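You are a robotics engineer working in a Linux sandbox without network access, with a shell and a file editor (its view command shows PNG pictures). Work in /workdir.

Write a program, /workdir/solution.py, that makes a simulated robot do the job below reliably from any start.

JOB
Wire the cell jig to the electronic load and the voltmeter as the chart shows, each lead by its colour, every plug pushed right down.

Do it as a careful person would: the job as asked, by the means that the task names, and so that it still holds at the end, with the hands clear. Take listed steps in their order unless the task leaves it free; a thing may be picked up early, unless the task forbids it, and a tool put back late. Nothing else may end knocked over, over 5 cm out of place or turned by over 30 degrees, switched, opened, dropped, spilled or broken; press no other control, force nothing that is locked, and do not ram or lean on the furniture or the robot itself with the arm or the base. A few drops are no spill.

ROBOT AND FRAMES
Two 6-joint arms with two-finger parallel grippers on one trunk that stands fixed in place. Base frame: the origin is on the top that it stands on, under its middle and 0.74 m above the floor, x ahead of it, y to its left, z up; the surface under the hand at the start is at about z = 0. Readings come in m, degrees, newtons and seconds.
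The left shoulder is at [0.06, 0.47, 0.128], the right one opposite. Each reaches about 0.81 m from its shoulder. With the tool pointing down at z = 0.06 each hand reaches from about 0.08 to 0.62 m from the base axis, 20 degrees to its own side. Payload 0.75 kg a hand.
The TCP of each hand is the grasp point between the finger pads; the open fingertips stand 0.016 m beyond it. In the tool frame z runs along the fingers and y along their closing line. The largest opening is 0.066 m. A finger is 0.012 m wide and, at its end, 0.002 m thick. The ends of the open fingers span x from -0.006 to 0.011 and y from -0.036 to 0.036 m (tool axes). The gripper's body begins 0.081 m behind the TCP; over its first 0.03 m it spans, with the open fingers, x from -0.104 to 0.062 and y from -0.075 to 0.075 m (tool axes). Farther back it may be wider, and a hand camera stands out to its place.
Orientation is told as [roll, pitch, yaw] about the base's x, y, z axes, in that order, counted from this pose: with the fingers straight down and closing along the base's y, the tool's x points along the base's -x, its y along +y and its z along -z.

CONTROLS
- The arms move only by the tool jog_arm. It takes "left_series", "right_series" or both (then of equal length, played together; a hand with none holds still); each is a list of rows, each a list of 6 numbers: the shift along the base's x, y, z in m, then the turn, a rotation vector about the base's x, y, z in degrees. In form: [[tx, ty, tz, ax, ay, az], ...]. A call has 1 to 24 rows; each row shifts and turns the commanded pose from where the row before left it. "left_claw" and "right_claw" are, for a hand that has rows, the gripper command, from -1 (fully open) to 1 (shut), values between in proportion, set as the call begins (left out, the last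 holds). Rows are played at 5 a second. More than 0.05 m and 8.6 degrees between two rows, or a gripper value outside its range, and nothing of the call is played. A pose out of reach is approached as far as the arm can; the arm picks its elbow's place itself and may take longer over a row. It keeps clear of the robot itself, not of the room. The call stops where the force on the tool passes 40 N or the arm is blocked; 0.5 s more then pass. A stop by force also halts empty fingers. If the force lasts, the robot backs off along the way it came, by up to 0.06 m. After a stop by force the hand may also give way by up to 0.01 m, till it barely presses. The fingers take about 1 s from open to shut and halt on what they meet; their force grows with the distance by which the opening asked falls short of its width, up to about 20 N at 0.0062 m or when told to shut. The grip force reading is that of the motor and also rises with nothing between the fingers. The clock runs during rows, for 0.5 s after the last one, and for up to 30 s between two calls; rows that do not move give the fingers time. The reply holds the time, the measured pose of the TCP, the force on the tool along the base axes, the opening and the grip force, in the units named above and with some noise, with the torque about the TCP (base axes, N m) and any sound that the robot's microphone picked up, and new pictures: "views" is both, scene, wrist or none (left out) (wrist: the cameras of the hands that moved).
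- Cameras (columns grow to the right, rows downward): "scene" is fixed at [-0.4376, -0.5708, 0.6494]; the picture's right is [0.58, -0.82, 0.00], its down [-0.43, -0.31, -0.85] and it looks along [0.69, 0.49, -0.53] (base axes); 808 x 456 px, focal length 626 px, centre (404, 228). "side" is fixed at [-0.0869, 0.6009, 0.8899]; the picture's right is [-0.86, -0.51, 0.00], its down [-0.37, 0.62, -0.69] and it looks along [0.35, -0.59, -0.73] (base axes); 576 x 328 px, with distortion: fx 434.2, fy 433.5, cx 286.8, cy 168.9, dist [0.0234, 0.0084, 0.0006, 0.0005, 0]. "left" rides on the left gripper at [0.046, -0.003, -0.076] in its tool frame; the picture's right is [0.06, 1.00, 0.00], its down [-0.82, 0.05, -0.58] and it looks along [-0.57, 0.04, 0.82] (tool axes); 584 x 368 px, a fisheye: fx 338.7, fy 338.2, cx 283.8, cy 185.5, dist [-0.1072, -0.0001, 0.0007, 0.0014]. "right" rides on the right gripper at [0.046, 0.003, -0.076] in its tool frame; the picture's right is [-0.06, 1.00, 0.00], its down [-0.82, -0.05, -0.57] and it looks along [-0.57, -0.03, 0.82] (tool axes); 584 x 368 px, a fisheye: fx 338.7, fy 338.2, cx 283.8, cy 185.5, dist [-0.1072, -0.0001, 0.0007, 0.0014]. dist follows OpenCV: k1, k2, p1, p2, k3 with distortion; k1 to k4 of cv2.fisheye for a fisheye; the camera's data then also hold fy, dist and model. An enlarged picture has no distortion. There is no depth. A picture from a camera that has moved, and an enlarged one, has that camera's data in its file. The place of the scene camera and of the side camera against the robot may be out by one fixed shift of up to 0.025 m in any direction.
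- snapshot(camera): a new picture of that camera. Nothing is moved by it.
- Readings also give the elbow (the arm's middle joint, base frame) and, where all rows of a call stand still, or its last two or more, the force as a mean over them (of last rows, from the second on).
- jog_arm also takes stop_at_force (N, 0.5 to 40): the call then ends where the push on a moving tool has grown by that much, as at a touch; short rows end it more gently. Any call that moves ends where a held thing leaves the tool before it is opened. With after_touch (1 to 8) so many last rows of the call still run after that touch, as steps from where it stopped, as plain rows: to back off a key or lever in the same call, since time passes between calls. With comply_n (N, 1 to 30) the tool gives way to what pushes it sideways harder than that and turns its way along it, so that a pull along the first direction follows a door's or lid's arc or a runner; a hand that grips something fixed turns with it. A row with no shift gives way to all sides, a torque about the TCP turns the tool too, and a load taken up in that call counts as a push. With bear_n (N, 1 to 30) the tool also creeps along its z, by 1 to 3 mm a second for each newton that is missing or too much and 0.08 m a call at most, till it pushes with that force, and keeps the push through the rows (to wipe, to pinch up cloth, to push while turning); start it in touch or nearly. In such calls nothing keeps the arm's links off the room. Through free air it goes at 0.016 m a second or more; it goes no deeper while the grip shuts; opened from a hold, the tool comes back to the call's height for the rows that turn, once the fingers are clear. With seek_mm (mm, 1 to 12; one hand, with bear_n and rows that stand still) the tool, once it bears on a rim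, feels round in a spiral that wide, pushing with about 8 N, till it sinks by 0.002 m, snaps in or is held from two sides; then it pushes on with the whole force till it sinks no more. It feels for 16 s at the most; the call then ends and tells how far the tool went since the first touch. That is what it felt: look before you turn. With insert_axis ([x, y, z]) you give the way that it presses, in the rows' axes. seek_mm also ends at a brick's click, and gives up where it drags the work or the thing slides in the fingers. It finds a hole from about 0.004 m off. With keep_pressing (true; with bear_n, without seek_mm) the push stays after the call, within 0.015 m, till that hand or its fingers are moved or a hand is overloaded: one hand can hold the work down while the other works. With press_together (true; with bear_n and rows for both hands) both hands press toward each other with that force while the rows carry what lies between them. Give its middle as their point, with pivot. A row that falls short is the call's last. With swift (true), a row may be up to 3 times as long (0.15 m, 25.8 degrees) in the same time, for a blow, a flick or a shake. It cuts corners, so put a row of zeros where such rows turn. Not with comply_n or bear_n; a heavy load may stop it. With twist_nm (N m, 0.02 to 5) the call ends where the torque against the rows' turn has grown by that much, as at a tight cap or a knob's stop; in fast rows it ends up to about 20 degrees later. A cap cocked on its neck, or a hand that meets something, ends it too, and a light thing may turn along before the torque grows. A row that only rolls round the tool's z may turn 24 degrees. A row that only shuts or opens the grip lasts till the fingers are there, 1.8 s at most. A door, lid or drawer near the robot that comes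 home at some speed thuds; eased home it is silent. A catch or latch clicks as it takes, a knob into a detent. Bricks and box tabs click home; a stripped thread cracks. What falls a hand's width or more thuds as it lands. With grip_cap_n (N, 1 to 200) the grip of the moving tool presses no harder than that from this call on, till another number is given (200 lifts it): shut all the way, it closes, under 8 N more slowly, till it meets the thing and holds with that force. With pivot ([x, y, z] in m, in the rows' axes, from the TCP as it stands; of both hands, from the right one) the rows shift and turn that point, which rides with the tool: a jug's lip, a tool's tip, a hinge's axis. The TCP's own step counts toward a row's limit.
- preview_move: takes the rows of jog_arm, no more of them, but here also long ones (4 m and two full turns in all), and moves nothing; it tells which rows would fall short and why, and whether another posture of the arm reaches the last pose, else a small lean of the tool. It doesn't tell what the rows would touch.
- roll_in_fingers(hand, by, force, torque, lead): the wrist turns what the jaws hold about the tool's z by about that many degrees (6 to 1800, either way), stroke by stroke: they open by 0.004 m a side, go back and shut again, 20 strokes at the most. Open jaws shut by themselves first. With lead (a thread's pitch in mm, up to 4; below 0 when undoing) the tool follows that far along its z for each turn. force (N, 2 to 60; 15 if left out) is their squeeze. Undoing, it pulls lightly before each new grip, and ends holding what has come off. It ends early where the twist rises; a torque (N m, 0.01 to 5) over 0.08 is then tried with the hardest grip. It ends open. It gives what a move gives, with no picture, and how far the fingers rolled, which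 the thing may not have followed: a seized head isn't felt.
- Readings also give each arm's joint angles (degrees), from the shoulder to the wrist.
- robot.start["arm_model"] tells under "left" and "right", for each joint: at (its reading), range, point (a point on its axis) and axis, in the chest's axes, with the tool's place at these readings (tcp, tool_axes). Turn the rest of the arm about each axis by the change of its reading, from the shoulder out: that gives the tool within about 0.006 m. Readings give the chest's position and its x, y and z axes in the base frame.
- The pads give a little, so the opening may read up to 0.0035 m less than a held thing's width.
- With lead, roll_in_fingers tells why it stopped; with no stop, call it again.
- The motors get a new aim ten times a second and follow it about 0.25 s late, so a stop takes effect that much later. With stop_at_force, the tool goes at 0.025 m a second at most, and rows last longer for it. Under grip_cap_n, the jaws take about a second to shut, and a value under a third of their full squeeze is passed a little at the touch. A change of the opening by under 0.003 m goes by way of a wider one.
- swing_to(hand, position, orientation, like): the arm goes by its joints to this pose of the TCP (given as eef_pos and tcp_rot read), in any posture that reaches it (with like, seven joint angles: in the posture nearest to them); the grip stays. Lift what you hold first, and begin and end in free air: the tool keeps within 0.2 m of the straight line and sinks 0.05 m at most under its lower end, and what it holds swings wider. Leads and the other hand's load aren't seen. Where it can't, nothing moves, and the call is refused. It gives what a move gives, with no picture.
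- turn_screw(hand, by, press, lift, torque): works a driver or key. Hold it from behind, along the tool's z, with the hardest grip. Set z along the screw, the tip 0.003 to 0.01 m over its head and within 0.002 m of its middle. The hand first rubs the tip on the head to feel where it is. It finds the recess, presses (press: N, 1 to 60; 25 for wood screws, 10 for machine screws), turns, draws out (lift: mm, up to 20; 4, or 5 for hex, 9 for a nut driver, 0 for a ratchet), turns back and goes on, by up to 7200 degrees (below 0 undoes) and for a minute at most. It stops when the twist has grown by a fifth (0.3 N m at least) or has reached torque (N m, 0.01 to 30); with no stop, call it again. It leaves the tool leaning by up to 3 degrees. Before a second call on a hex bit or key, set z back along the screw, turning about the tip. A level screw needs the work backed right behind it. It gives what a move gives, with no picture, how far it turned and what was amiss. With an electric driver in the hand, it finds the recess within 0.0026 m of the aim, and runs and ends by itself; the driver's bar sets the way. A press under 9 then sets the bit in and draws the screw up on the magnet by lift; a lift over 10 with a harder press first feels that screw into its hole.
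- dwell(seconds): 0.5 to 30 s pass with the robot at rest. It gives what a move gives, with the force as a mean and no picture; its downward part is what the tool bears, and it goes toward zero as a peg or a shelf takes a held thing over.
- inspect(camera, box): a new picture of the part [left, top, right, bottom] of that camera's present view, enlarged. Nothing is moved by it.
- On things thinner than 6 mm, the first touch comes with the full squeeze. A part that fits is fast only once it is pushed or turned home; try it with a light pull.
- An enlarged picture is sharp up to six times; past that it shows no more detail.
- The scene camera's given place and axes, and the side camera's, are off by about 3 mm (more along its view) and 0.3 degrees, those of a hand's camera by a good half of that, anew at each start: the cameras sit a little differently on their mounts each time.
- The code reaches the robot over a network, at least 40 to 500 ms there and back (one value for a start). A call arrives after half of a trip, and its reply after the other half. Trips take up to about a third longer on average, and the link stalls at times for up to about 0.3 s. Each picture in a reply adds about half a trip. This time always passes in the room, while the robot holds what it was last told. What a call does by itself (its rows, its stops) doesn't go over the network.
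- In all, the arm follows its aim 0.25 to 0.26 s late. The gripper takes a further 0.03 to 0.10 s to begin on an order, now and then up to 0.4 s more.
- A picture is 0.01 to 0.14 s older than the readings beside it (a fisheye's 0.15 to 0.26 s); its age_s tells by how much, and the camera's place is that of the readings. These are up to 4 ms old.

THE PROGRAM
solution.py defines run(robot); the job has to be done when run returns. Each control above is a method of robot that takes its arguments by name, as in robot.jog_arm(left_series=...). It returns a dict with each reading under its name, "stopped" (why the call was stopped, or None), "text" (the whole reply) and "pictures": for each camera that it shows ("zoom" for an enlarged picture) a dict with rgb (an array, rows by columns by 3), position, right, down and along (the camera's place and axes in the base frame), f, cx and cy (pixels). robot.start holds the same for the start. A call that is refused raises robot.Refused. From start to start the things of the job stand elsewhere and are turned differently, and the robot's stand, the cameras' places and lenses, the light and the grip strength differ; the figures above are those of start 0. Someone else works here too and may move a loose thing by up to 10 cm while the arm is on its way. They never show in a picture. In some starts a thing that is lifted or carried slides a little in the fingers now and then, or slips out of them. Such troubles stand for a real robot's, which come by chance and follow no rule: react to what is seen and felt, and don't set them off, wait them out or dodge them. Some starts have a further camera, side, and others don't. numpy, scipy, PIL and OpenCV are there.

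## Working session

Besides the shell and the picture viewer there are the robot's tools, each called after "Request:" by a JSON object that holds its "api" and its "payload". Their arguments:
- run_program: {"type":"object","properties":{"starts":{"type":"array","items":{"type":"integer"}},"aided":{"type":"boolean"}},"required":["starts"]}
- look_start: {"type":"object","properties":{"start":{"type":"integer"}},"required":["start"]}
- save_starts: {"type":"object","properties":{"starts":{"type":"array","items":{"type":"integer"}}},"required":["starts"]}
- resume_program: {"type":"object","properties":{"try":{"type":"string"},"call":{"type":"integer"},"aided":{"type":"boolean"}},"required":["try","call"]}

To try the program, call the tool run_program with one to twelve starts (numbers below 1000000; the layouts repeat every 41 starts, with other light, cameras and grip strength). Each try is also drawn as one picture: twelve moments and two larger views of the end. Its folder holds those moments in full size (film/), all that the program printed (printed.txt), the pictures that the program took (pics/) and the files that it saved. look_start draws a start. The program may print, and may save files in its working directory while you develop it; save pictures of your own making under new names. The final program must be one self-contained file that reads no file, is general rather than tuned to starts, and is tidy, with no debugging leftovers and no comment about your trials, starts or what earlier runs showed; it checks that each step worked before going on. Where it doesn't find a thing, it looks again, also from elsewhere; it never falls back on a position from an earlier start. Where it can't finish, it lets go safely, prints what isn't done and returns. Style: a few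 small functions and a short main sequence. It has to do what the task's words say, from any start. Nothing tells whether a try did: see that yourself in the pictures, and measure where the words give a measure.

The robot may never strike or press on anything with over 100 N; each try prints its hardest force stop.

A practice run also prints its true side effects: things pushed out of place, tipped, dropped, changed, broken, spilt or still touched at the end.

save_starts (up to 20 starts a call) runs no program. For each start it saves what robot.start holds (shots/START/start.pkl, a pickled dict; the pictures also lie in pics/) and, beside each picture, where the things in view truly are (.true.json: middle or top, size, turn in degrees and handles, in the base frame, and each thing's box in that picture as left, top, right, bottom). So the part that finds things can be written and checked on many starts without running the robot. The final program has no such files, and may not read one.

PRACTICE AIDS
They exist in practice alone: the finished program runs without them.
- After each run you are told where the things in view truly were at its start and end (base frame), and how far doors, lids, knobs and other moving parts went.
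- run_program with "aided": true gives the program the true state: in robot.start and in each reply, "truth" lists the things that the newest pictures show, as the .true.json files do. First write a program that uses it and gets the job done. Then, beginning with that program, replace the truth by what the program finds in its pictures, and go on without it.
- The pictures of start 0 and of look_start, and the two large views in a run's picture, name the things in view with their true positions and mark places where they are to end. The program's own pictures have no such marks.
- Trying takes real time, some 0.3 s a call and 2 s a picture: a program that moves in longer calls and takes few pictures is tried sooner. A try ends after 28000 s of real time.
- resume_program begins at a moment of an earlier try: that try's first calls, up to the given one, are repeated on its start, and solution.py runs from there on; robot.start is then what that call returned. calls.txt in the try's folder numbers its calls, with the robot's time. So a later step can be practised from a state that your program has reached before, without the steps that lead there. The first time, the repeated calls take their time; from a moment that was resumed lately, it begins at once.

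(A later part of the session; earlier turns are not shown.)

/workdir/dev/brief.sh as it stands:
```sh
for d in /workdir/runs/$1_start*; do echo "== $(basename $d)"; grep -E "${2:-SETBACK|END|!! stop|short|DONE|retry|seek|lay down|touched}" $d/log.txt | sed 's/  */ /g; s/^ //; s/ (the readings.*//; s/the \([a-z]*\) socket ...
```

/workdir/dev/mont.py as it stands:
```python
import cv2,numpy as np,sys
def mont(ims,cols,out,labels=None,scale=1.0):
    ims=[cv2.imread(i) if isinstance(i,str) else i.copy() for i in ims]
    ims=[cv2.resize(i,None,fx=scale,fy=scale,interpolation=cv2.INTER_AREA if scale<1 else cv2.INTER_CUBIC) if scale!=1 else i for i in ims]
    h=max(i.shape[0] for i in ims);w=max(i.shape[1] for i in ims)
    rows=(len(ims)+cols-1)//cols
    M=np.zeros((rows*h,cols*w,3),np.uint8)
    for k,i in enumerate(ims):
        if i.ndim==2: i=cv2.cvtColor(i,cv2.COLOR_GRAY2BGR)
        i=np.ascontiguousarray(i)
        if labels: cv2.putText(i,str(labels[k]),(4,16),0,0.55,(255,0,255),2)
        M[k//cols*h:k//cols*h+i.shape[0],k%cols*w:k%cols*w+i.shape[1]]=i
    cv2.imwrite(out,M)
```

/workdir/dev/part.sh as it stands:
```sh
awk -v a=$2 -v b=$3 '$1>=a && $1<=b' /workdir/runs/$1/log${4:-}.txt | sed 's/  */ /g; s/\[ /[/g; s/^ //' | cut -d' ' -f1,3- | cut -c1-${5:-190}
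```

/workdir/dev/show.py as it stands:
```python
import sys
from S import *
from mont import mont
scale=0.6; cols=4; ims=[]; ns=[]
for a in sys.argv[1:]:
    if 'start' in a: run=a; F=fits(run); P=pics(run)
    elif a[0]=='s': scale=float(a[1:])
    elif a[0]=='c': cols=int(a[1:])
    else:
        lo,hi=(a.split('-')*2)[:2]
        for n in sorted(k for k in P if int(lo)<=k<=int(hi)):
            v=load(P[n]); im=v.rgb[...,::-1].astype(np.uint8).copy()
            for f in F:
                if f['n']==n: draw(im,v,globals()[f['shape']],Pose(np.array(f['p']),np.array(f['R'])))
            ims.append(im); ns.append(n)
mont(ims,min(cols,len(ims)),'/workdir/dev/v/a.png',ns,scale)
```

Request:
{"api": "run_program", "payload": {"starts": [5,10,12,13,16,17,18,19,20,21,22,41], "aided": true}}

```text
start 5: the program ran to its end; ended at 741 s after 474 calls; force stops 0; side effects: none; picture: runs/021_start5/film.png
truly, at the start (base frame, m): red test lead middle [0.175, 0.17, 0.003]; red banana plug middle [0.179, 0.393, 0.007], turned -98.0 degrees; red banana plug middle [0.172, -0.053, 0.007], turned -98.0 degrees; black test lead middle [0.226, 0.068, 0.004]; black banana plug middle [0.237, 0.29, 0.007], turned -62.0 degrees; black banana plug middle [0.179, -0.15, 0.007], turned 111.0 degrees; yellow test lead middle [0.109, -0.054, 0.003]; yellow banana plug middle [0.068, 0.166, 0.007], turned -87.0 degrees; yellow banana plug middle [0.15, -0.274, 0.007], turned -88.0 degrees; blue test lead middle [0.227, -0.064, 0.003]; blue banana plug middle [0.197, 0.157, 0.007], turned -145.0 degrees; blue banana plug middle [0.261, -0.284, 0.007], turned -158.0 degrees; bench voltmeter middle [0.328, -0.176, 0.02], turned -89.0 degrees; cell test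 jig middle [0.342, 0.025, 0.029], turned -90.0 degrees; wiring chart middle [0.524, 0.025, 0.133], turned -90.0 degrees; electronic load middle [0.333, 0.247, 0.023], turned -92.0 degrees
truly, at the end (base frame, m): red test lead middle [0.361, 0.166, 0.113]; red banana plug middle [0.292, 0.274, 0.058], turned -171.0 degrees; red banana plug middle [0.3, 0.09, 0.048], turned 2.0 degrees; black test lead middle [0.293, 0.093, 0.047]; black banana plug middle [0.234, 0.283, 0.007], turned 31.0 degrees; black banana plug middle [0.3, -0.041, 0.046], turned 0.0 degrees; yellow test lead middle [0.329, -0.096, 0.085]; yellow banana plug middle [0.3, 0.047, 0.046], turned -159.0 degrees; yellow banana plug middle [0.285, -0.205, 0.052], turned 0.0 degrees; blue test lead middle [0.347, -0.106, 0.09]; blue banana plug middle [0.3, 0.003, 0.046], turned -178.0 degrees; blue banana plug middle [0.283, -0.155, 0.052], turned -10.0 degrees; bench voltmeter middle [0.326, -0.178, 0.02], turned -88.0 degrees; cell sensing card middle [0.283, 0.483, 0.026], turned -90.0 degrees; electronic load middle [0.333, 0.247, 0.023], turned -92.0 degrees; green terminal plug middle [0.225, 0.483, 0.019], turned -90.0 degrees
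Not done: the black socket of the load has no plug pushed right down.

start 10: the program ran to its end; ended at 526 s after 408 calls; force stops 0; side effects: none; picture: runs/021_start10/film.png
truly, at the start (base frame, m): red test lead middle [0.237, -0.162, 0.003]; red banana plug middle [0.239, 0.061, 0.007], turned -98.0 degrees; red banana plug middle [0.235, -0.386, 0.007], turned -99.0 degrees; black test lead middle [0.336, -0.06, 0.003]; black banana plug middle [0.34, 0.163, 0.007], turned -99.0 degrees; black banana plug middle [0.331, -0.283, 0.007], turned -100.0 degrees; yellow test lead middle [0.189, 0.039, 0.003]; yellow banana plug middle [0.171, 0.261, 0.007], turned -93.0 degrees; yellow banana plug middle [0.207, -0.184, 0.007], turned -94.0 degrees; blue test lead middle [0.282, -0.07, 0.003]; blue banana plug middle [0.294, 0.153, 0.007], turned -101.0 degrees; blue banana plug middle [0.27, -0.293, 0.007], turned -102.0 degrees; cell test jig middle [0.442, -0.075, 0.029], turned -90.0 degrees; electronic load middle [0.442, 0.145, 0.023], turned -90.0 degrees; bench voltmeter middle [0.429, -0.285, 0.02], turned -82.0 degrees; wiring chart middle [0.624, -0.075, 0.133], turned -90.0 degrees
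truly, at the end (base frame, m): red test lead middle [0.448, 0.054, 0.13]; red banana plug middle [0.4, 0.17, 0.058], turned 176.0 degrees; red banana plug middle [0.4, -0.009, 0.046], turned -17.0 degrees; black test lead middle [0.445, -0.011, 0.134]; black banana plug middle [0.4, 0.12, 0.058], turned -179.0 degrees; black banana plug middle [0.4, -0.141, 0.046], turned -2.0 degrees; yellow test lead middle [0.413, -0.188, 0.148]; yellow banana plug middle [0.4, -0.053, 0.046], turned 160.0 degrees; yellow banana plug middle [0.39, -0.316, 0.052], turned -8.0 degrees; blue test lead middle [0.424, -0.192, 0.157]; blue banana plug middle [0.4, -0.097, 0.046], turned 160.0 degrees; blue banana plug middle [0.383, -0.266, 0.052], turned -14.0 degrees; silver knob middle [0.26, 0.423, 0.014], turned 90.0 degrees; green terminal plug middle [0.325, 0.383, 0.019], turned -90.0 degrees; cell sensing card middle [0.383, 0.383, 0.026], turned -90.0 degrees; yellow blade fuse middle [0.325, 0.463, 0.018], turned -90.0 degrees

start 12: the program ran to its end; ended at 484 s after 416 calls; force stops 0; side effects: none; picture: runs/021_start12/film.png
truly, at the start (base frame, m): red test lead middle [0.209, -0.169, 0.003]; red banana plug middle [0.209, 0.054, 0.007], turned -97.0 degrees; red banana plug middle [0.209, -0.393, 0.007], turned -98.0 degrees; black test lead middle [0.275, -0.119, 0.003]; black banana plug middle [0.275, 0.104, 0.007], turned -97.0 degrees; black banana plug middle [0.276, -0.343, 0.007], turned -98.0 degrees; yellow test lead middle [0.154, -0.088, 0.003]; yellow banana plug middle [0.147, 0.136, 0.007], turned -96.0 degrees; yellow banana plug middle [0.161, -0.311, 0.007], turned -97.0 degrees; blue test lead middle [0.243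, -0.086, 0.003]; blue banana plug middle [0.245, 0.137, 0.007], turned -98.0 degrees; blue banana plug middle [0.242, -0.31, 0.007], turned -99.0 degrees; blue relay middle [0.333, 0.413, 0.024], turned -90.0 degrees; red clock module middle [0.395, 0.413, 0.016], turned 90.0 degrees; bench voltmeter middle [0.373, -0.344, 0.02], turned -89.0 degrees; cell sensing card middle [0.395, 0.333, 0.026], turned 90.0 degrees
truly, at the end (base frame, m): red test lead middle [0.388, -0.01, 0.146]; red banana plug middle [0.349, 0.099, 0.058], turned 173.0 degrees; red banana plug middle [0.35, -0.059, 0.046], turned -17.0 degrees; black test lead middle [0.386, -0.06, 0.144]; black banana plug middle [0.344, 0.05, 0.058], turned -178.0 degrees; black banana plug middle [0.35, -0.191, 0.046], turned -7.0 degrees; yellow test lead middle [0.357, -0.243, 0.146]; yellow banana plug middle [0.35, -0.103, 0.046], turned 157.0 degrees; yellow banana plug middle [0.33, -0.372, 0.052], turned -22.0 degrees; blue test lead middle [0.368, -0.244, 0.158]; blue banana plug middle [0.35, -0.147, 0.046], turned 157.0 degrees; blue banana plug middle [0.329, -0.322, 0.052], turned -22.0 degrees; green terminal plug middle [0.275, 0.333, 0.019], turned -90.0 degrees; silver knob middle [0.21, 0.373, 0.014], turned 90.0 degrees; cell sensing card middle [0.333, 0.333, 0.026], turned -90.0 degrees; yellow blade fuse middle [0.275, 0.413, 0.018], turned -90.0 degrees

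start 13: the program ran to its end; ended at 473 s after 405 calls; force stops 0; side effects: none; picture: runs/021_start13/film.png
truly, at the start (base frame, m): red test lead middle [0.195, 0.091, 0.003]; red banana plug middle [0.205, 0.314, 0.007], turned -100.0 degrees; red banana plug middle [0.184, -0.132, 0.007], turned -101.0 degrees; black test lead middle [0.286, 0.042, 0.003]; black banana plug middle [0.287, 0.265, 0.007], turned -98.0 degrees; black banana plug middle [0.285, -0.182, 0.007], turned -99.0 degrees; yellow test lead middle [0.158, 0.115, 0.003]; yellow banana plug middle [0.171, 0.338, 0.007], turned -101.0 degrees; yellow banana plug middle [0.146, -0.108, 0.007], turned -102.0 degrees; blue test lead middle [0.231, 0.0, 0.003]; blue banana plug middle [0.228, 0.224, 0.007], turned -97.0 degrees; blue banana plug middle [0.235, -0.223, 0.007], turned -98.0 degrees; electronic load middle [0.388, 0.217, 0.023], turned -91.0 degrees; wiring chart middle [0.582, 0.121, 0.133], turned -90.0 degrees; cell test jig middle [0.392, 0.025, 0.029], turned -90.0 degrees; bench voltmeter middle [0.382, -0.173, 0.02], turned -88.0 degrees
truly, at the end (base frame, m): red test lead middle [0.399, 0.142, 0.136]; red banana plug middle [0.345, 0.244, 0.058], turned 178.0 degrees; red banana plug middle [0.35, 0.091, 0.046], turned 0.0 degrees; black test lead middle [0.397, 0.089, 0.135]; black banana plug middle [0.344, 0.194, 0.058], turned 179.0 degrees; black banana plug middle [0.35, -0.041, 0.046], turned -2.0 degrees; yellow test lead middle [0.366, -0.083, 0.15]; yellow banana plug middle [0.35, 0.047, 0.046], turned 179.0 degrees; yellow banana plug middle [0.34, -0.201, 0.052], turned -7.0 degrees; blue test lead middle [0.401,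 -0.079, 0.137]; blue banana plug middle [0.35, 0.003, 0.046], turned 160.0 degrees; blue banana plug middle [0.338, -0.151, 0.052], turned -2.0 degrees; green terminal plug middle [0.275, 0.483, 0.019], turned -90.0 degrees; cell sensing card middle [0.333, 0.483, 0.026], turned -90.0 degrees; silver knob middle [0.21, 0.523, 0.014], turned 90.0 degrees; electronic load middle [0.387, 0.218, 0.023], turned -91.0 degrees

start 16: the program ran to its end; ended at 588 s after 403 calls; force stops 0; side effects: none; picture: runs/021_start16/film.png
truly, at the start (base frame, m): red test lead middle [0.249, 0.029, 0.003]; red banana plug middle [0.24, 0.252, 0.007], turned -95.0 degrees; red banana plug middle [0.259, -0.194, 0.007], turned -96.0 degrees; black test lead middle [0.334, -0.088, 0.003]; black banana plug middle [0.326, 0.135, 0.007], turned -95.0 degrees; black banana plug middle [0.342, -0.312, 0.007], turned -96.0 degrees; yellow test lead middle [0.208, -0.099, 0.003]; yellow banana plug middle [0.18, 0.122, 0.007], turned -90.0 degrees; yellow banana plug middle [0.236, -0.321, 0.007], turned -91.0 degrees; blue test lead middle [0.275, -0.068, 0.003]; blue banana plug middle [0.27, 0.155, 0.007], turned -96.0 degrees; blue banana plug middle [0.28, -0.292, 0.007], turned -97.0 degrees; electronic load middle [0.429, 0.155, 0.023], turned -88.0 degrees; cell test jig middle [0.442, -0.075, 0.029], turned -90.0 degrees; bench voltmeter middle [0.437, -0.281, 0.02], turned -85.0 degrees; wiring chart middle [0.621, -0.08, 0.133], turned -90.0 degrees
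truly, at the end (base frame, m): red test lead middle [0.431, 0.065, 0.145]; red banana plug middle [0.385, 0.179, 0.058], turned -177.0 degrees; red banana plug middle [0.4, -0.009, 0.046], turned -17.0 degrees; black test lead middle [0.427, 0.003, 0.14]; black banana plug middle [0.387, 0.129, 0.058], turned 177.0 degrees; black banana plug middle [0.4, -0.141, 0.046], turned 4.0 degrees; yellow test lead middle [0.428, -0.184, 0.144]; yellow banana plug middle [0.4, -0.053, 0.046], turned 162.0 degrees; yellow banana plug middle [0.398, -0.31, 0.052], turned -1.0 degrees; blue test lead middle [0.441, -0.187, 0.151]; blue banana plug middle [0.4, -0.097, 0.046], turned 163.0 degrees; blue banana plug middle [0.393, -0.26, 0.052], turned -2.0 degrees; silver knob middle [0.26, 0.423, 0.014], turned 90.0 degrees; green terminal plug middle [0.325, 0.383, 0.019], turned -90.0 degrees; cell sensing card middle [0.383, 0.383, 0.026], turned -90.0 degrees; yellow blade fuse middle [0.325, 0.463, 0.018], turned -90.0 degrees

start 17: the program ran to its end; ended at 509 s after 388 calls; force stops 0; side effects: none; picture: runs/021_start17/film.png
truly, at the start (base frame, m): red test lead middle [0.25, -0.067, 0.003]; red banana plug middle [0.248, 0.157, 0.007], turned -97.0 degrees; red banana plug middle [0.253, -0.29, 0.007], turned -98.0 degrees; black test lead middle [0.331, -0.088, 0.003]; black banana plug middle [0.337, 0.136, 0.007], turned -99.0 degrees; black banana plug middle [0.326, -0.311, 0.007], turned -100.0 degrees; yellow test lead middle [0.174, -0.131, 0.003]; yellow banana plug middle [0.151, 0.091, 0.007], turned -92.0 degrees; yellow banana plug middle [0.196, -0.354, 0.007], turned -93.0 degrees; blue test lead middle [0.282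, -0.073, 0.003]; blue banana plug middle [0.279, 0.15, 0.007], turned -97.0 degrees; blue banana plug middle [0.285, -0.297, 0.007], turned -98.0 degrees; bench voltmeter middle [0.424, -0.29, 0.02], turned -87.0 degrees; electronic load middle [0.435, 0.147, 0.023], turned -90.0 degrees; cell test jig middle [0.442, -0.075, 0.029], turned -90.0 degrees; wiring chart middle [0.626, -0.089, 0.133], turned -88.0 degrees
truly, at the end (base frame, m): red test lead middle [0.448, 0.057, 0.125]; red banana plug middle [0.393, 0.173, 0.058], turned -178.0 degrees; red banana plug middle [0.4, -0.009, 0.046], turned -20.0 degrees; black test lead middle [0.442, -0.007, 0.132]; black banana plug middle [0.393, 0.123, 0.058], turned -178.0 degrees; black banana plug middle [0.4, -0.141, 0.046], turned -2.0 degrees; yellow test lead middle [0.409, -0.196, 0.146]; yellow banana plug middle [0.4, -0.053, 0.046], turned 167.0 degrees; yellow banana plug middle [0.382, -0.318, 0.052], turned -12.0 degrees; blue test lead middle [0.42, -0.192, 0.158]; blue banana plug middle [0.4, -0.097, 0.046], turned 167.0 degrees; blue banana plug middle [0.379, -0.268, 0.052], turned -16.0 degrees; silver knob middle [0.26, 0.423, 0.014], turned 90.0 degrees; green terminal plug middle [0.325, 0.383, 0.019], turned -90.0 degrees; cell sensing card middle [0.383, 0.383, 0.026], turned -90.0 degrees; yellow blade fuse middle [0.325, 0.463, 0.018], turned -90.0 degrees

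start 18: the program ran to its end; ended at 426 s after 377 calls; force stops 0; side effects: none; picture: runs/021_start18/film.png
truly, at the start (base frame, m): red test lead middle [0.2, -0.007, 0.003]; red banana plug middle [0.203, 0.216, 0.007], turned -98.0 degrees; red banana plug middle [0.197, -0.231, 0.007], turned -99.0 degrees; black test lead middle [0.285, -0.02, 0.003]; black banana plug middle [0.285, 0.204, 0.007], turned -104.0 degrees; black banana plug middle [0.285, -0.243, 0.007], turned -105.0 degrees; yellow test lead middle [0.128, -0.041, 0.003]; yellow banana plug middle [0.139, 0.182, 0.007], turned -100.0 degrees; yellow banana plug middle [0.118, -0.264, 0.007], turned -101.0 degrees; blue test lead middle [0.243, -0.115, 0.003]; blue banana plug middle [0.232, 0.108, 0.007], turned -94.0 degrees; blue banana plug middle [0.254, -0.338, 0.007], turned -95.0 degrees; electronic load middle [0.388, 0.172, 0.023], turned -84.0 degrees; cell test jig middle [0.392, -0.025, 0.029], turned -90.0 degrees; bench voltmeter middle [0.384, -0.216, 0.02], turned -99.0 degrees; wiring chart middle [0.574, -0.025, 0.133], turned -90.0 degrees
truly, at the end (base frame, m): red test lead middle [0.386, 0.09, 0.148]; red banana plug middle [0.343, 0.192, 0.058], turned -173.0 degrees; red banana plug middle [0.35, 0.041, 0.046], turned -5.0 degrees; black test lead middle [0.387, 0.036, 0.148]; black banana plug middle [0.349, 0.142, 0.058], turned 178.0 degrees; black banana plug middle [0.35, -0.091, 0.046], turned 4.0 degrees; yellow test lead middle [0.342, -0.145, 0.101]; yellow banana plug middle [0.35, -0.003, 0.046], turned 158.0 degrees; yellow banana plug middle [0.337, -0.239, 0.052], turned -5.0 degrees; blue test lead middle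 [0.38, -0.129, 0.16]; blue banana plug middle [0.35, -0.047, 0.046], turned 152.0 degrees; blue banana plug middle [0.343, -0.189, 0.052], turned 1.0 degrees; green terminal plug middle [0.275, 0.433, 0.019], turned -90.0 degrees; cell sensing card middle [0.333, 0.433, 0.026], turned -90.0 degrees; silver knob middle [0.21, 0.473, 0.014], turned 90.0 degrees; yellow blade fuse middle [0.275, 0.513, 0.018], turned -90.0 degrees

start 19: the program ran to its end; ended at 570 s after 392 calls; force stops 0; side effects: none; picture: runs/021_start19/film.png
truly, at the start (base frame, m): red test lead middle [0.208, -0.033, 0.003]; red banana plug middle [0.21, 0.191, 0.007], turned -98.0 degrees; red banana plug middle [0.205, -0.256, 0.007], turned -99.0 degrees; black test lead middle [0.276, -0.03, 0.003]; black banana plug middle [0.277, 0.193, 0.007], turned -98.0 degrees; black banana plug middle [0.275, -0.254, 0.007], turned -99.0 degrees; yellow test lead middle [0.15, -0.146, 0.003]; yellow banana plug middle [0.155, 0.077, 0.007], turned -99.0 degrees; yellow banana plug middle [0.145, -0.37, 0.007], turned -100.0 degrees; blue test lead middle [0.249, -0.132, 0.003]; blue banana plug middle [0.261, 0.092, 0.007], turned -100.0 degrees; blue banana plug middle [0.238, -0.355, 0.007], turned -101.0 degrees; electronic load middle [0.394, 0.138, 0.023], turned -94.0 degrees; bench voltmeter middle [0.39, -0.278, 0.02], turned -88.0 degrees; cell test jig middle [0.392, -0.075, 0.029], turned -90.0 degrees; wiring chart middle [0.58, -0.074, 0.133], turned -91.0 degrees
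truly, at the end (base frame, m): red test lead middle [0.409, 0.055, 0.121]; red banana plug middle [0.353, 0.166, 0.058], turned 180.0 degrees; red banana plug middle [0.35, -0.009, 0.046], turned -18.0 degrees; black test lead middle [0.4, -0.001, 0.124]; black banana plug middle [0.35, 0.116, 0.058], turned 179.0 degrees; black banana plug middle [0.35, -0.141, 0.046], turned -4.0 degrees; yellow test lead middle [0.396, -0.187, 0.128]; yellow banana plug middle [0.35, -0.053, 0.046], turned 164.0 degrees; yellow banana plug middle [0.347, -0.306, 0.052], turned -9.0 degrees; blue test lead middle [0.412, -0.182, 0.119]; blue banana plug middle [0.35, -0.097, 0.046], turned 160.0 degrees; blue banana plug middle [0.345, -0.257, 0.052], turned -15.0 degrees; green terminal plug middle [0.275, 0.383, 0.019], turned -90.0 degrees; cell sensing card middle [0.333, 0.383, 0.026], turned -90.0 degrees; silver knob middle [0.21, 0.423, 0.014], turned 90.0 degrees; yellow blade fuse middle [0.275, 0.463, 0.018], turned -90.0 degrees

start 20: the program ran to its end; ended at 505 s after 389 calls; force stops 0; side effects: none; picture: runs/021_start20/film.png
truly, at the start (base frame, m): red test lead middle [0.203, 0.118, 0.003]; red banana plug middle [0.215, 0.341, 0.007], turned -101.0 degrees; red banana plug middle [0.19, -0.105, 0.007], turned -102.0 degrees; black test lead middle [0.28, -0.018, 0.003]; black banana plug middle [0.281, 0.205, 0.007], turned -97.0 degrees; black banana plug middle [0.28, -0.242, 0.007], turned -98.0 degrees; yellow test lead middle [0.133, -0.036, 0.003]; yellow banana plug middle [0.087, 0.183, 0.007], turned -85.0 degrees; yellow banana plug middle [0.179, -0.254, 0.007], turned -86.0 degrees; blue test lead middle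 [0.242, -0.114, 0.003]; blue banana plug middle [0.247, 0.109, 0.007], turned -98.0 degrees; blue banana plug middle [0.238, -0.338, 0.007], turned -100.0 degrees; cell test jig middle [0.392, -0.025, 0.029], turned -90.0 degrees; electronic load middle [0.384, 0.2, 0.023], turned -85.0 degrees; wiring chart middle [0.576, -0.012, 0.133], turned -88.0 degrees; bench voltmeter middle [0.376, -0.229, 0.02], turned -89.0 degrees
truly, at the end (base frame, m): red test lead middle [0.393, 0.111, 0.138]; red banana plug middle [0.339, 0.221, 0.058], turned -177.0 degrees; red banana plug middle [0.35, 0.041, 0.046], turned -7.0 degrees; black test lead middle [0.387, 0.049, 0.138]; black banana plug middle [0.344, 0.171, 0.058], turned 178.0 degrees; black banana plug middle [0.35, -0.091, 0.046], turned 0.0 degrees; yellow test lead middle [0.366, -0.136, 0.147]; yellow banana plug middle [0.35, -0.003, 0.046], turned 158.0 degrees; yellow banana plug middle [0.332, -0.258, 0.052], turned 5.0 degrees; blue test lead middle [0.377, -0.141, 0.155]; blue banana plug middle [0.35, -0.047, 0.046], turned 159.0 degrees; blue banana plug middle [0.331, -0.208, 0.052], turned -4.0 degrees; green terminal plug middle [0.275, 0.433, 0.019], turned -90.0 degrees; cell sensing card middle [0.333, 0.433, 0.026], turned -90.0 degrees; silver knob middle [0.21, 0.473, 0.014], turned 90.0 degrees; yellow blade fuse middle [0.275, 0.513, 0.018], turned -90.0 degrees

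start 21: the program ran to its end; ended at 619 s after 408 calls; force stops 0; side effects: none; picture: runs/021_start21/film.png
truly, at the start (base frame, m): red test lead middle [0.255, -0.06, 0.003]; red banana plug middle [0.255, 0.163, 0.007], turned -104.0 degrees; red banana plug middle [0.255, -0.283, 0.007], turned -105.0 degrees; black test lead middle [0.337, -0.107, 0.003]; black banana plug middle [0.329, 0.116, 0.007], turned -95.0 degrees; black banana plug middle [0.345, -0.33, 0.007], turned -96.0 degrees; yellow test lead middle [0.217, -0.157, 0.003]; yellow banana plug middle [0.208, 0.066, 0.007], turned -95.0 degrees; yellow banana plug middle [0.226, -0.381, 0.007], turned -96.0 degrees; blue test lead middle [0.293, -0.001, 0.003]; blue banana plug middle [0.299, 0.222, 0.007], turned -99.0 degrees; blue banana plug middle [0.287, -0.225, 0.007], turned -100.0 degrees; electronic load middle [0.439, 0.126, 0.023], turned -84.0 degrees; bench voltmeter middle [0.44, -0.279, 0.02], turned -88.0 degrees; cell test jig middle [0.442, -0.075, 0.029], turned -90.0 degrees; wiring chart middle [0.624, -0.075, 0.133], turned -90.0 degrees
truly, at the end (base frame, m): red test lead middle [0.404, 0.056, 0.058]; red banana plug middle [0.395, 0.146, 0.058], turned -178.0 degrees; red banana plug middle [0.4, -0.009, 0.046], turned -17.0 degrees; black test lead middle [0.434, -0.022, 0.149]; black banana plug middle [0.4, 0.096, 0.058], turned -176.0 degrees; black banana plug middle [0.4, -0.141, 0.046], turned -1.0 degrees; yellow test lead middle [0.436, -0.186, 0.14]; yellow banana plug middle [0.4, -0.053, 0.046], turned 172.0 degrees; yellow banana plug middle [0.399, -0.305, 0.052], turned -6.0 degrees; blue test lead middle [0.411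, -0.156, 0.083]; blue banana plug middle [0.4, -0.097, 0.046], turned 172.0 degrees; blue banana plug middle [0.398, -0.255, 0.052], turned -11.0 degrees; silver knob middle [0.26, 0.423, 0.014], turned 90.0 degrees; green terminal plug middle [0.325, 0.383, 0.019], turned -90.0 degrees; cell sensing card middle [0.383, 0.383, 0.026], turned -90.0 degrees; yellow blade fuse middle [0.325, 0.463, 0.018], turned -90.0 degrees

start 22: the program ran to its end; ended at 571 s after 378 calls; force stops 0; side effects: none; picture: runs/021_start22/film.png
truly, at the start (base frame, m): red test lead middle [0.209, -0.111, 0.003]; red banana plug middle [0.202, 0.111, 0.007], turned 116.0 degrees; red banana plug middle [0.216, -0.334, 0.007], turned -171.0 degrees; black test lead middle [0.285, -0.02, 0.003]; black banana plug middle [0.285, 0.203, 0.007], turned -104.0 degrees; black banana plug middle [0.285, -0.243, 0.007], turned -105.0 degrees; yellow test lead middle [0.184, 0.045, 0.003]; yellow banana plug middle [0.227, 0.264, 0.007], turned -133.0 degrees; yellow banana plug middle [0.147, -0.175, 0.007], turned -117.0 degrees; blue test lead middle [0.245, -0.033, 0.003]; blue banana plug middle [0.245, 0.19, 0.007], turned -104.0 degrees; blue banana plug middle [0.245, -0.256, 0.007], turned -105.0 degrees; bench voltmeter middle [0.377, -0.21, 0.02], turned -88.0 degrees; cell test jig middle [0.392, -0.025, 0.029], turned -90.0 degrees; electronic load middle [0.384, 0.176, 0.023], turned -96.0 degrees; wiring chart middle [0.58, 0.001, 0.133], turned -91.0 degrees
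truly, at the end (base frame, m): red test lead middle [0.388, 0.096, 0.145]; red banana plug middle [0.345, 0.205, 0.058], turned 173.0 degrees; red banana plug middle [0.35, 0.041, 0.046], turned -11.0 degrees; black test lead middle [0.384, 0.043, 0.144]; black banana plug middle [0.34, 0.155, 0.058], turned 178.0 degrees; black banana plug middle [0.35, -0.091, 0.046], turned -2.0 degrees; yellow test lead middle [0.368, -0.126, 0.152]; yellow banana plug middle [0.35, -0.003, 0.046], turned 158.0 degrees; yellow banana plug middle [0.337, -0.237, 0.052], turned -1.0 degrees; blue test lead middle [0.395, -0.122, 0.143]; blue banana plug middle [0.35, -0.047, 0.046], turned 159.0 degrees; blue banana plug middle [0.335, -0.187, 0.052], turned -7.0 degrees; green terminal plug middle [0.275, 0.433, 0.019], turned -90.0 degrees; cell sensing card middle [0.333, 0.433, 0.026], turned -90.0 degrees; silver knob middle [0.21, 0.473, 0.014], turned 90.0 degrees; yellow blade fuse middle [0.275, 0.513, 0.018], turned -90.0 degrees

start 41: the program ran to its end; ended at 574 s after 424 calls; force stops 0; side effects: none; picture: runs/021_start41/film.png
truly, at the start (base frame, m): red test lead middle [0.198, -0.003, 0.004]; red banana plug middle [0.243, 0.216, 0.007], turned -69.0 degrees; red banana plug middle [0.14, -0.218, 0.007], turned 117.0 degrees; black test lead middle [0.235, -0.12, 0.003]; black banana plug middle [0.235, 0.103, 0.007], turned -178.0 degrees; black banana plug middle [0.235, -0.343, 0.007], turned -119.0 degrees; yellow test lead middle [0.126, -0.009, 0.003]; yellow banana plug middle [0.166, 0.211, 0.007], turned -108.0 degrees; yellow banana plug middle [0.085, -0.229, 0.007], turned -109.0 degrees; blue test lead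 middle [0.178, -0.166, 0.003]; blue banana plug middle [0.194, 0.043, 0.007], turned 154.0 degrees; blue banana plug middle [0.166, -0.379, 0.007], turned 152.0 degrees; red clock module middle [0.345, 0.413, 0.016], turned 90.0 degrees; monitor board leaflet middle [0.516, 0.605, 0.133], turned -90.0 degrees; blue relay middle [0.283, 0.413, 0.024], turned -90.0 degrees; cell sensing card middle [0.345, 0.333, 0.026], turned 90.0 degrees
truly, at the end (base frame, m): red test lead middle [0.292, 0.013, 0.055]; red banana plug middle [0.289, 0.093, 0.058], turned -177.0 degrees; red banana plug middle [0.299, -0.059, 0.046], turned -21.0 degrees; black test lead middle [0.33, -0.072, 0.15]; black banana plug middle [0.292, 0.043, 0.058], turned 178.0 degrees; black banana plug middle [0.3, -0.191, 0.046], turned -13.0 degrees; yellow test lead middle [0.331, -0.24, 0.137]; yellow banana plug middle [0.3, -0.103, 0.046], turned 178.0 degrees; yellow banana plug middle [0.299, -0.369, 0.052], turned -40.0 degrees; blue test lead middle [0.285, -0.186, 0.064]; blue banana plug middle [0.3, -0.147, 0.046], turned 177.0 degrees; blue banana plug middle [0.297, -0.319, 0.052], turned -28.0 degrees; cell sensing card middle [0.283, 0.333, 0.026], turned -90.0 degrees; green terminal plug middle [0.225, 0.333, 0.019], turned -90.0 degrees; yellow blade fuse middle [0.225, 0.413, 0.018], turned -90.0 degrees; silver knob middle [0.16, 0.373, 0.014], turned 90.0 degrees
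```

```bash
cd /workdir; sh dev/brief.sh 021 'SETBACK|END|!! stop|retry|seek|lay down|crossings' 110; grep -E "option|pick|SETBACK|plugs" runs/021_start5/log.txt | sed 's/  */ /g' | cut -c1-130 | head -30
```

```text
== 021_start10
19 crossings {}
355 lay down at [160.0 90.0 6.9] ypr[158 0.0 0.0]
408 END wall 1194 cpu 31
== 021_start12
29 crossings {}
416 END wall 1163 cpu 36
== 021_start13
19 crossings {}
405 END wall 1161 cpu 33
== 021_start16
19 crossings {}
171 lay down at [160.0 -300.0 6.9] ypr[-139 0.0 0.0]
403 END wall 1254 cpu 31
== 021_start17
19 crossings {}
388 END wall 1164 cpu 31
== 021_start18
19 crossings {}
377 END wall 1054 cpu 33
== 021_start19
19 crossings {}
392 END wall 1286 cpu 31
== 021_start20
19 crossings {}
389 END wall 1181 cpu 32
== 021_start21
19 crossings {}
83 lay down at [250.0 90.0 6.9] ypr[124 0.0 0.0]
408 END wall 1382 cpu 36
== 021_start22
19 crossings {}
378 END wall 1329 cpu 32
== 021_start41
29 crossings {'blue': 2}
424 END wall 1366 cpu 38
== 021_start5
19 crossings {'blue': 1}
104 SETBACK the fingers did not get round the black plug
120 SETBACK lost sight of the black plug
130 SETBACK lost sight of the black plug
141 SETBACK lost sight of the black plug
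152 SETBACK lost sight of the black plug
437 SETBACK lost sight of the black plug
461 SETBACK the fingers did not get round the black plug
473 SETBACK lost sight of the black plug
474 END wall 1645 cpu 92
 34 57.3 plugs black [170.9 -126.1 7.0] -109 [243.5 291.1 7.0] 94
 34 57.3 option the black socket of the load left 1.6 2.5
 34 57.3 option the black socket of the jig right 0.2 2.5
 34 57.3 pick right cost 0.0 (126, 0, 0) [170.9 -126.1 7.0]
 37 64.8 pick right cost 0.0 (126, 0, 0) [169.5 -136.0 7.0]
 86 123.3 plugs black [389.7 45.0 40.9] -84
 86 123.3 option the black socket of the load left 3.9 3.9
 86 123.3 pick left cost 3.7 (126, 16, 0) [389.7 45.0 40.9]
 88 129.6 pick left cost 3.6 (126, -16, -21) [418.2 91.3 61.9]
 104 158.5 SETBACK the fingers did not get round the black plug
 106 162.2 plugs black [390.4 67.4 40.9] 3
 106 162.2 option the black socket of the load left 3.5 3.5
 106 162.2 pick left cost 3.2 (126, 0, 0) [390.4 67.4 40.9]
 108 169.5 pick left cost 5.2 (121, -16, -21) [416.4 91.3 57.4]
 120 188.6 SETBACK lost sight of the black plug
 122 192.7 plugs black [390.1 68.5 40.9] 4
 122 192.7 option the black socket of the load right 4.1 4.1
 122 192.7 pick right cost 1.9 (126, 8, 0) [390.1 68.5 40.9]
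 126 203.8 pick right cost 7.1 (126, -16, -21) [419.0 90.7 51.7]
 130 217.0 SETBACK lost sight of the black plug
 133 223.2 plugs black [392.1 68.2 40.9] 3
 133 223.2 option the black socket of the load right 4.1 4.1
 133 223.2 pick right cost 1.9 (126, 8, 0) [392.1 68.2 40.9]
 137 234.3 pick right cost 7.0 (126, -16, -21) [419.4 87.7 52.4]
 141 247.6 SETBACK lost sight of the black plug
 144 253.9 plugs black [391.7 66.8 40.9] 3
 144 253.9 option the black socket of the load right 4.1 4.1
 144 253.9 pick right cost 1.9 (126, 8, 0) [391.7 66.8 40.9]
 148 264.8 pick right cost 7.0 (126, -16, -21) [419.6 86.0 52.3]
 152 277.8 SETBACK lost sight of the black plug
```

```bash
cd /workdir/dev && python show.py 021_start5 17-19 34 52-60 86-106 s0.55 c5; sh part.sh 021_start5 34 104 "" 170
```

```text
34 plugs black [170.9 -126.1 7.0] -109 [243.5 291.1 7.0] 94
34 option the black socket of the load left 1.6 2.5
34 option the black socket of the jig right 0.2 2.5
34 pick right cost 0.0 (126, 0, 0) [170.9 -126.1 7.0]
37 lying q0.83 [169.5 -136.0 1.1] ypr[-111 -1.7 -1.5] fingertip at [-0.3 -7.1 116.7] F [-3.9 -11.6 -1.4] TRUE [0.179, -0.15, 0.007] tilt 90
37 pick right cost 0.0 (126, 0, 0) [169.5 -136.0 7.0]
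39 lying q0.83 [170.9 -139.0 1.4] ypr[-111 -0.8 -2.4] fingertip at [-4.8 -3.2 49.8] F [-0.5 1.7 3.5] TRUE [0.179, -0.15, 0.007] tilt 90
42 lying q0.77 [171.8 -140.3 1.6] ypr[-111 -0.7 -2.6] fingertip at [-0.1 -3.2 15.4] F [0.3 2.2 3. ] TRUE [0.179, -0.15, 0.007] tilt 90
44 lying q0.75 [172.0 -140.8 2.0] ypr[-111 2.2 -1.9] fingertip at [-0.0 -0.2 -0.7] F [0.5 3. 4.1] TRUE [0.179, -0.15, 0.007] tilt 90
45 closed w 12.7 miss [-0.0 -0.2 1.3]
47 held q0.59 tip[-0.8 -1.9 -1.7] ypr[-0 -0.1 0.0]
47 insert the black socket of the jig cost 0.1 az 0 easiest 0.2
49 ins q0.99 tip [-45.1 -4.9 44.2] tilt [1.4 -2.8] held q0.66 tip[-0.9 -1.8 -1.4] ypr[-0 0.5 -0.0] F [0.6 13.3 -1.9] TRUE [0.255, -0.044, 0.105] tilt 5
51 ins q0.81 tip [-41.9 0.2 11.1] tilt [0.5 0.4] held q0.53 tip[-0.9 -1.9 -1.7] ypr[-0 0.2 0.0] F [-1. 1.2 4.2] TRUE [0.258, -0.04, 0.073] tilt 4
53 ins q0.96 tip [-0.0 0.5 6.1] tilt [-0. -0.2] held q0.56 tip[-0.9 -1.9 -1.7] ypr[-0 0.2 0.0] F [-2.1 -9.6 1. ] TRUE [0.3, -0.04, 0.068] tilt 3
55 ins q0.89 tip [-0.9 0.3 2.5] tilt [-0.3 -0.1] held q0.48 tip[-0.9 -1.9 -1.7] ypr[-0 0.2 0.0] F [-0.3 7.3 -0.9] TRUE [0.299, -0.04, 0.065] tilt 3
57 ins q0.90 tip [0.6 1.4 -0.1] tilt [0.2 0.5] held q0.43 tip[-0.9 -1.9 -1.7] ypr[-0 0.2 0.0] F [-0.4 -3.8 5.3] TRUE [0.3, -0.04, 0.062] tilt 3
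59 ins q0.90 tip [0.7 1.4 -0.1] tilt [0.4 0.3] held q0.43 tip[-0.9 -1.9 -1.7] ypr[-0 0.2 0.0] F [-0.9 -8.4 4.3] TRUE [0.3, -0.04, 0.062] tilt 3
61 ins q0.90 tip [0.8 1.4 -0.1] tilt [0.4 0.4] held q0.43 tip[-0.9 -1.8 -1.7] ypr[-0 0.2 0.0] F [0.3 6.3 4.1] TRUE [0.3, -0.04, 0.062] tilt 3
63 ins q0.90 tip [0.8 1.2 -0.2] tilt [0.3 0.1] held q0.43 tip[-0.9 -1.8 -1.7] ypr[-0 0.2 0.0] F [-1.2 4.3 5.7] TRUE [0.3, -0.04, 0.062] tilt 3
65 ins q0.90 tip [0.7 1.1 -0.1] tilt [0.2 0.1] held q0.44 tip[-0.9 -1.9 -1.7] ypr[-0 0.2 0.0] F [1.6 4.5 6.6] TRUE [0.3, -0.04, 0.062] tilt 3
67 ins q0.90 tip [-1.4 -0.3 -2.5] tilt [-0.5 0.4] held q0.43 tip[-0.9 -1.8 -1.7] ypr[-0 0.2 0.0] F [1.4 4. 2. ] TRUE [0.299, -0.041, 0.06] tilt 2
69 ins q0.90 tip [-1.2 -0.1 -7.9] tilt [-0.4 -0.2] held q0.38 tip[-0.9 -1.9 -1.7] ypr[-0 0.2 0.0] F [0.9 2.7 6.3] TRUE [0.299, -0.041, 0.055] tilt 3
73 mv r 4 [280.3 -37.6 55.8] trail [-1.7 1.3 16.5] F [-3.6 -2.3 14. ] w 12.7 q [82 29 99 -62 62 119] !! None snap []
75 pushed [-5.5 -13.7 20.4] True
77 ins q0.60 tip [-0.3 -0.0 -16.9] tilt [0.3 -0.2] held q0.29 tip[-0.8 -1.8 -1.7] ypr[-0 0.2 0.0] F [4.3 10.1 -4.2] TRUE [0.299, -0.041, 0.046] tilt 2
77 DONE the black socket of the jig
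86 plugs black [389.7 45.0 40.9] -84
86 option the black socket of the load left 3.9 3.9
86 pick left cost 3.7 (126, 16, 0) [389.7 45.0 40.9]
88 lying q0.43 [407.7 87.9 73.9] ypr[90 -0.3 -0.6] fingertip at [-39.5 20.6 74.0] F [0.5 0.5 3.8] TRUE [0.3, -0.041, 0.046] tilt 1
88 pick left cost 3.6 (126, -16, -21) [418.2 91.3 61.9]
91 lying q0.44 [416.2 84.3 62.7] ypr[91 -0.2 2.1] fingertip at [10.0 27.9 95.1] F [-3.8 8.8 -1.7] TRUE [0.3, -0.041, 0.046] tilt 1
93 lying q0.43 [423.0 84.0 33.0] ypr[90 -0.2 -31.3] fingertip at [7.9 -17.6 83.5] F [0.5 -0.8 4.2] TRUE [0.3, -0.041, 0.046] tilt 1
95 touched [-9.1 12. 9. ]
97 lying q0.43 [413.4 88.5 31.9] ypr[90 0.0 0.2] fingertip at [-4.0 0.9 21.0] F [-6.8 7.6 8. ] TRUE [0.3, -0.041, 0.046] tilt 1
99 touched [-1.7 -5.9 26.8]
101 lying q0.43 [412.8 84.2 32.3] ypr[89 0.5 0.7] fingertip at [4.9 -1.2 16.9] F [-2.3 2.3 10.5] TRUE [0.3, -0.041, 0.046] tilt 1
104 SETBACK the fingers did not get round the black plug
```

View /workdir/dev/v/a.png

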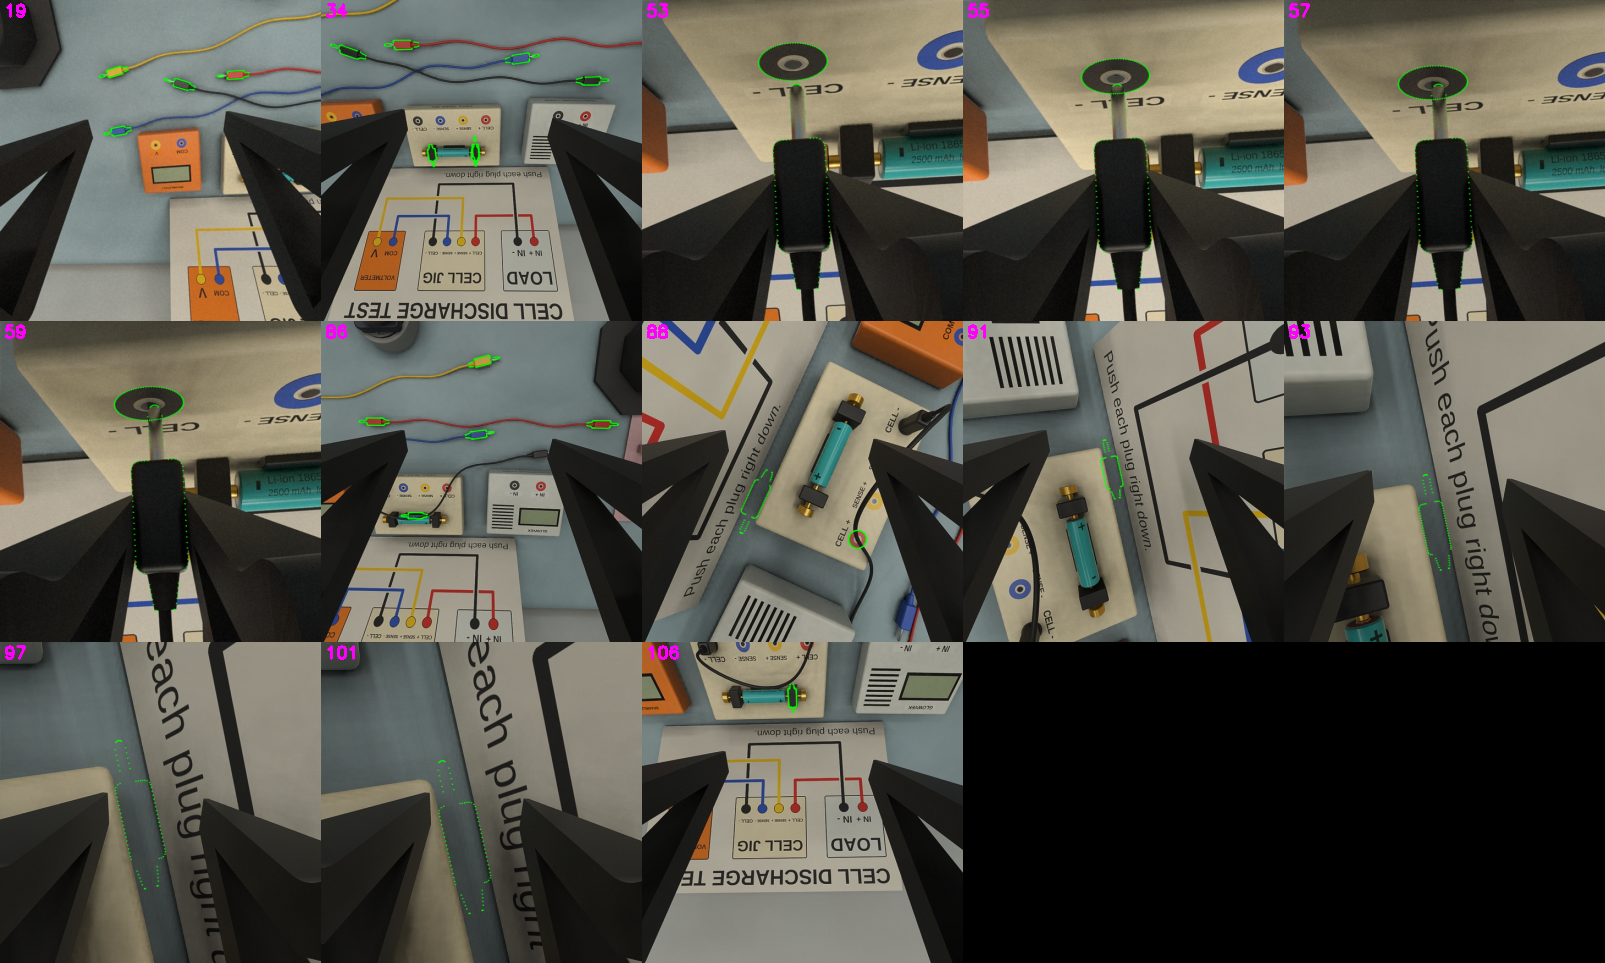

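```bash
cd /workdir/dev && n=$(grep "DONE the red socket of the jig" ../runs/021_start5/log.txt | awk '{print $1}'); sh part.sh 021_start5 $((n-16)) $n "" 170; python show.py 021_start5 $((n-22))-$n s0.5 c5; for r in 016 020 021; do cat ../runs/${r}_start*/log.txt | grep "lying q" | sed 's/.*lying q0.\(..\).*/\1/' | awk '{print int($1/5)*5}' | sort -n | uniq -c | tr '\n' ';' | sed 's/  */ /g'; echo; done; grep -E "lying q0.(4|5[0-4])" ../runs/02[01]_start*/log.txt | sed 's/.*runs\///; s/\/log.txt//; s/  */ /g; s/ F \[.*TRUE/ T/' | grep -v 021_start5 | cut -c1-170
```

```text
225 ins q0.94 tip [0.1 -1.9 5.0] tilt [-0. -0.1] held q0.46 tip[-1.2 -1.2 -1.6] ypr[0 0.6 0.0] F [-0.4 -1.8 3.8] TRUE [0.3, 0.089, 0.067] tilt 3
227 ins q0.88 tip [0.5 -0.5 -0.6] tilt [0.1 0.2] held q0.47 tip[-1.2 -1.2 -1.6] ypr[0 0.6 0.0] F [-1.8 0.9 6.1] TRUE [0.3, 0.091, 0.062] tilt 3
229 ins q0.88 tip [-0.0 -0.9 -1.1] tilt [0.3 -0. ] held q0.45 tip[-1.2 -1.2 -1.6] ypr[0 0.6 0.0] F [-2.9 8.2 5.9] TRUE [0.299, 0.09, 0.061] tilt 3
231 ins q0.87 tip [-0.3 -0.7 -1.6] tilt [0.2 0. ] held q0.44 tip[-1.2 -1.2 -1.6] ypr[0 0.6 0.0] F [-3.4 3.7 4. ] TRUE [0.299, 0.09, 0.061] tilt 3
233 ins q0.85 tip [0.0 -0.0 -5.7] tilt [2.4 -0.2] held q0.47 tip[-1.0 -1.2 -1.9] ypr[0 -1.8 -0.0] F [-2.7 1.2 6.6] TRUE [0.299, 0.091, 0.057] tilt 3
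238 mv l 3 [274.4 68.5 65.4] trail [-4.3 1.4 13.2] F [-6.5 10.1 18.3] w 12.7 q [-84 24 109 71 62 -130] !! None snap []
239 pushed [-8.8 10. 21.7] True
241 ins q0.49 tip [0.9 -0.1 -15.1] tilt [3.5 -0.2] held q0.17 tip[-0.4 -1.2 -1.9] ypr[1 -1.8 -0.0] F [3.6 -11.7 -0.7] TRUE [0.299, 0.091, 0.048] tilt 2
241 DONE the red socket of the jig
 3 55; 7 60; 26 65; 78 70; 145 75; 151 80; 50 85;
 2 40; 8 45; 1 50; 4 55; 7 60; 17 65; 39 70; 56 75; 61 80; 18 85; 4 90;
 12 40; 7 45; 3 50; 2 55; 3 60; 26 65; 75 70; 123 75; 124 80; 46 85; 2 90;
020_start15: 261 346.2 lying q0.47 [113.9 360.0 5.1] ypr[143 -0.3 -1.0] fingertip at [-44.2 -1.2 12.3] T [0.109, 0.352, 0.007] tilt 90
020_start15: 264 349.7 lying q0.45 [113.7 359.3 5.7] ypr[143 -0.4 -0.8] fingertip at [-43.9 0.3 2.7] T [0.109, 0.352, 0.007] tilt 90
020_start15: 266 351.8 lying q0.44 [113.6 359.6 8.2] ypr[143 -2.2 0.2] fingertip at [-45.0 -0.2 -5.4] T [0.109, 0.352, 0.007] tilt 90
020_start41: 154 220.4 lying q0.45 [361.1 -264.7 11.1] ypr[-121 -1.1 -30.5] fingertip at [4.4 -43.6 94.1] T [0.349, -0.26, 0.013] tilt 65
020_start41: 156 223.4 lying q0.48 [357.6 -260.5 9.4] ypr[-126 0.6 3.5] fingertip at [0.1 7.7 54.1] T [0.349, -0.26, 0.013] tilt 65
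020_start41: 171 250.8 lying q0.43 [365.6 -264.1 -5.8] ypr[-127 8.5 26.3] fingertip at [-40.2 52.8 101.5] T [0.349, -0.26, 0.013] tilt 65
020_start41: 173 254.3 lying q0.48 [356.6 -259.6 13.7] ypr[-123 6.3 -29.1] fingertip at [5.2 -7.3 32.8] T [0.349, -0.26, 0.013] tilt 65
020_start41: 177 259.5 lying q0.51 [357.6 -257.5 11.8] ypr[-125 8.4 6.6] fingertip at [-0.6 3.3 23.9] T [0.349, -0.26, 0.013] tilt 65
020_start41: 179 262.7 lying q0.48 [356.3 -256.1 12.1] ypr[-125 9.6 6.9] fingertip at [1.7 1.3 -1.8] T [0.349, -0.26, 0.013] tilt 65
020_start41: 283 406.0 lying q0.49 [175.5 -427.2 3.7] ypr[-67 -3.5 29.8] fingertip at [24.5 69.6 79.9] T [0.166, -0.418, 0.007] tilt 90
020_start41: 296 431.2 lying q0.49 [174.7 -427.3 4.2] ypr[-72 0.3 0.2] fingertip at [13.7 22.6 105.6] T [0.166, -0.418, 0.007] tilt 90
```

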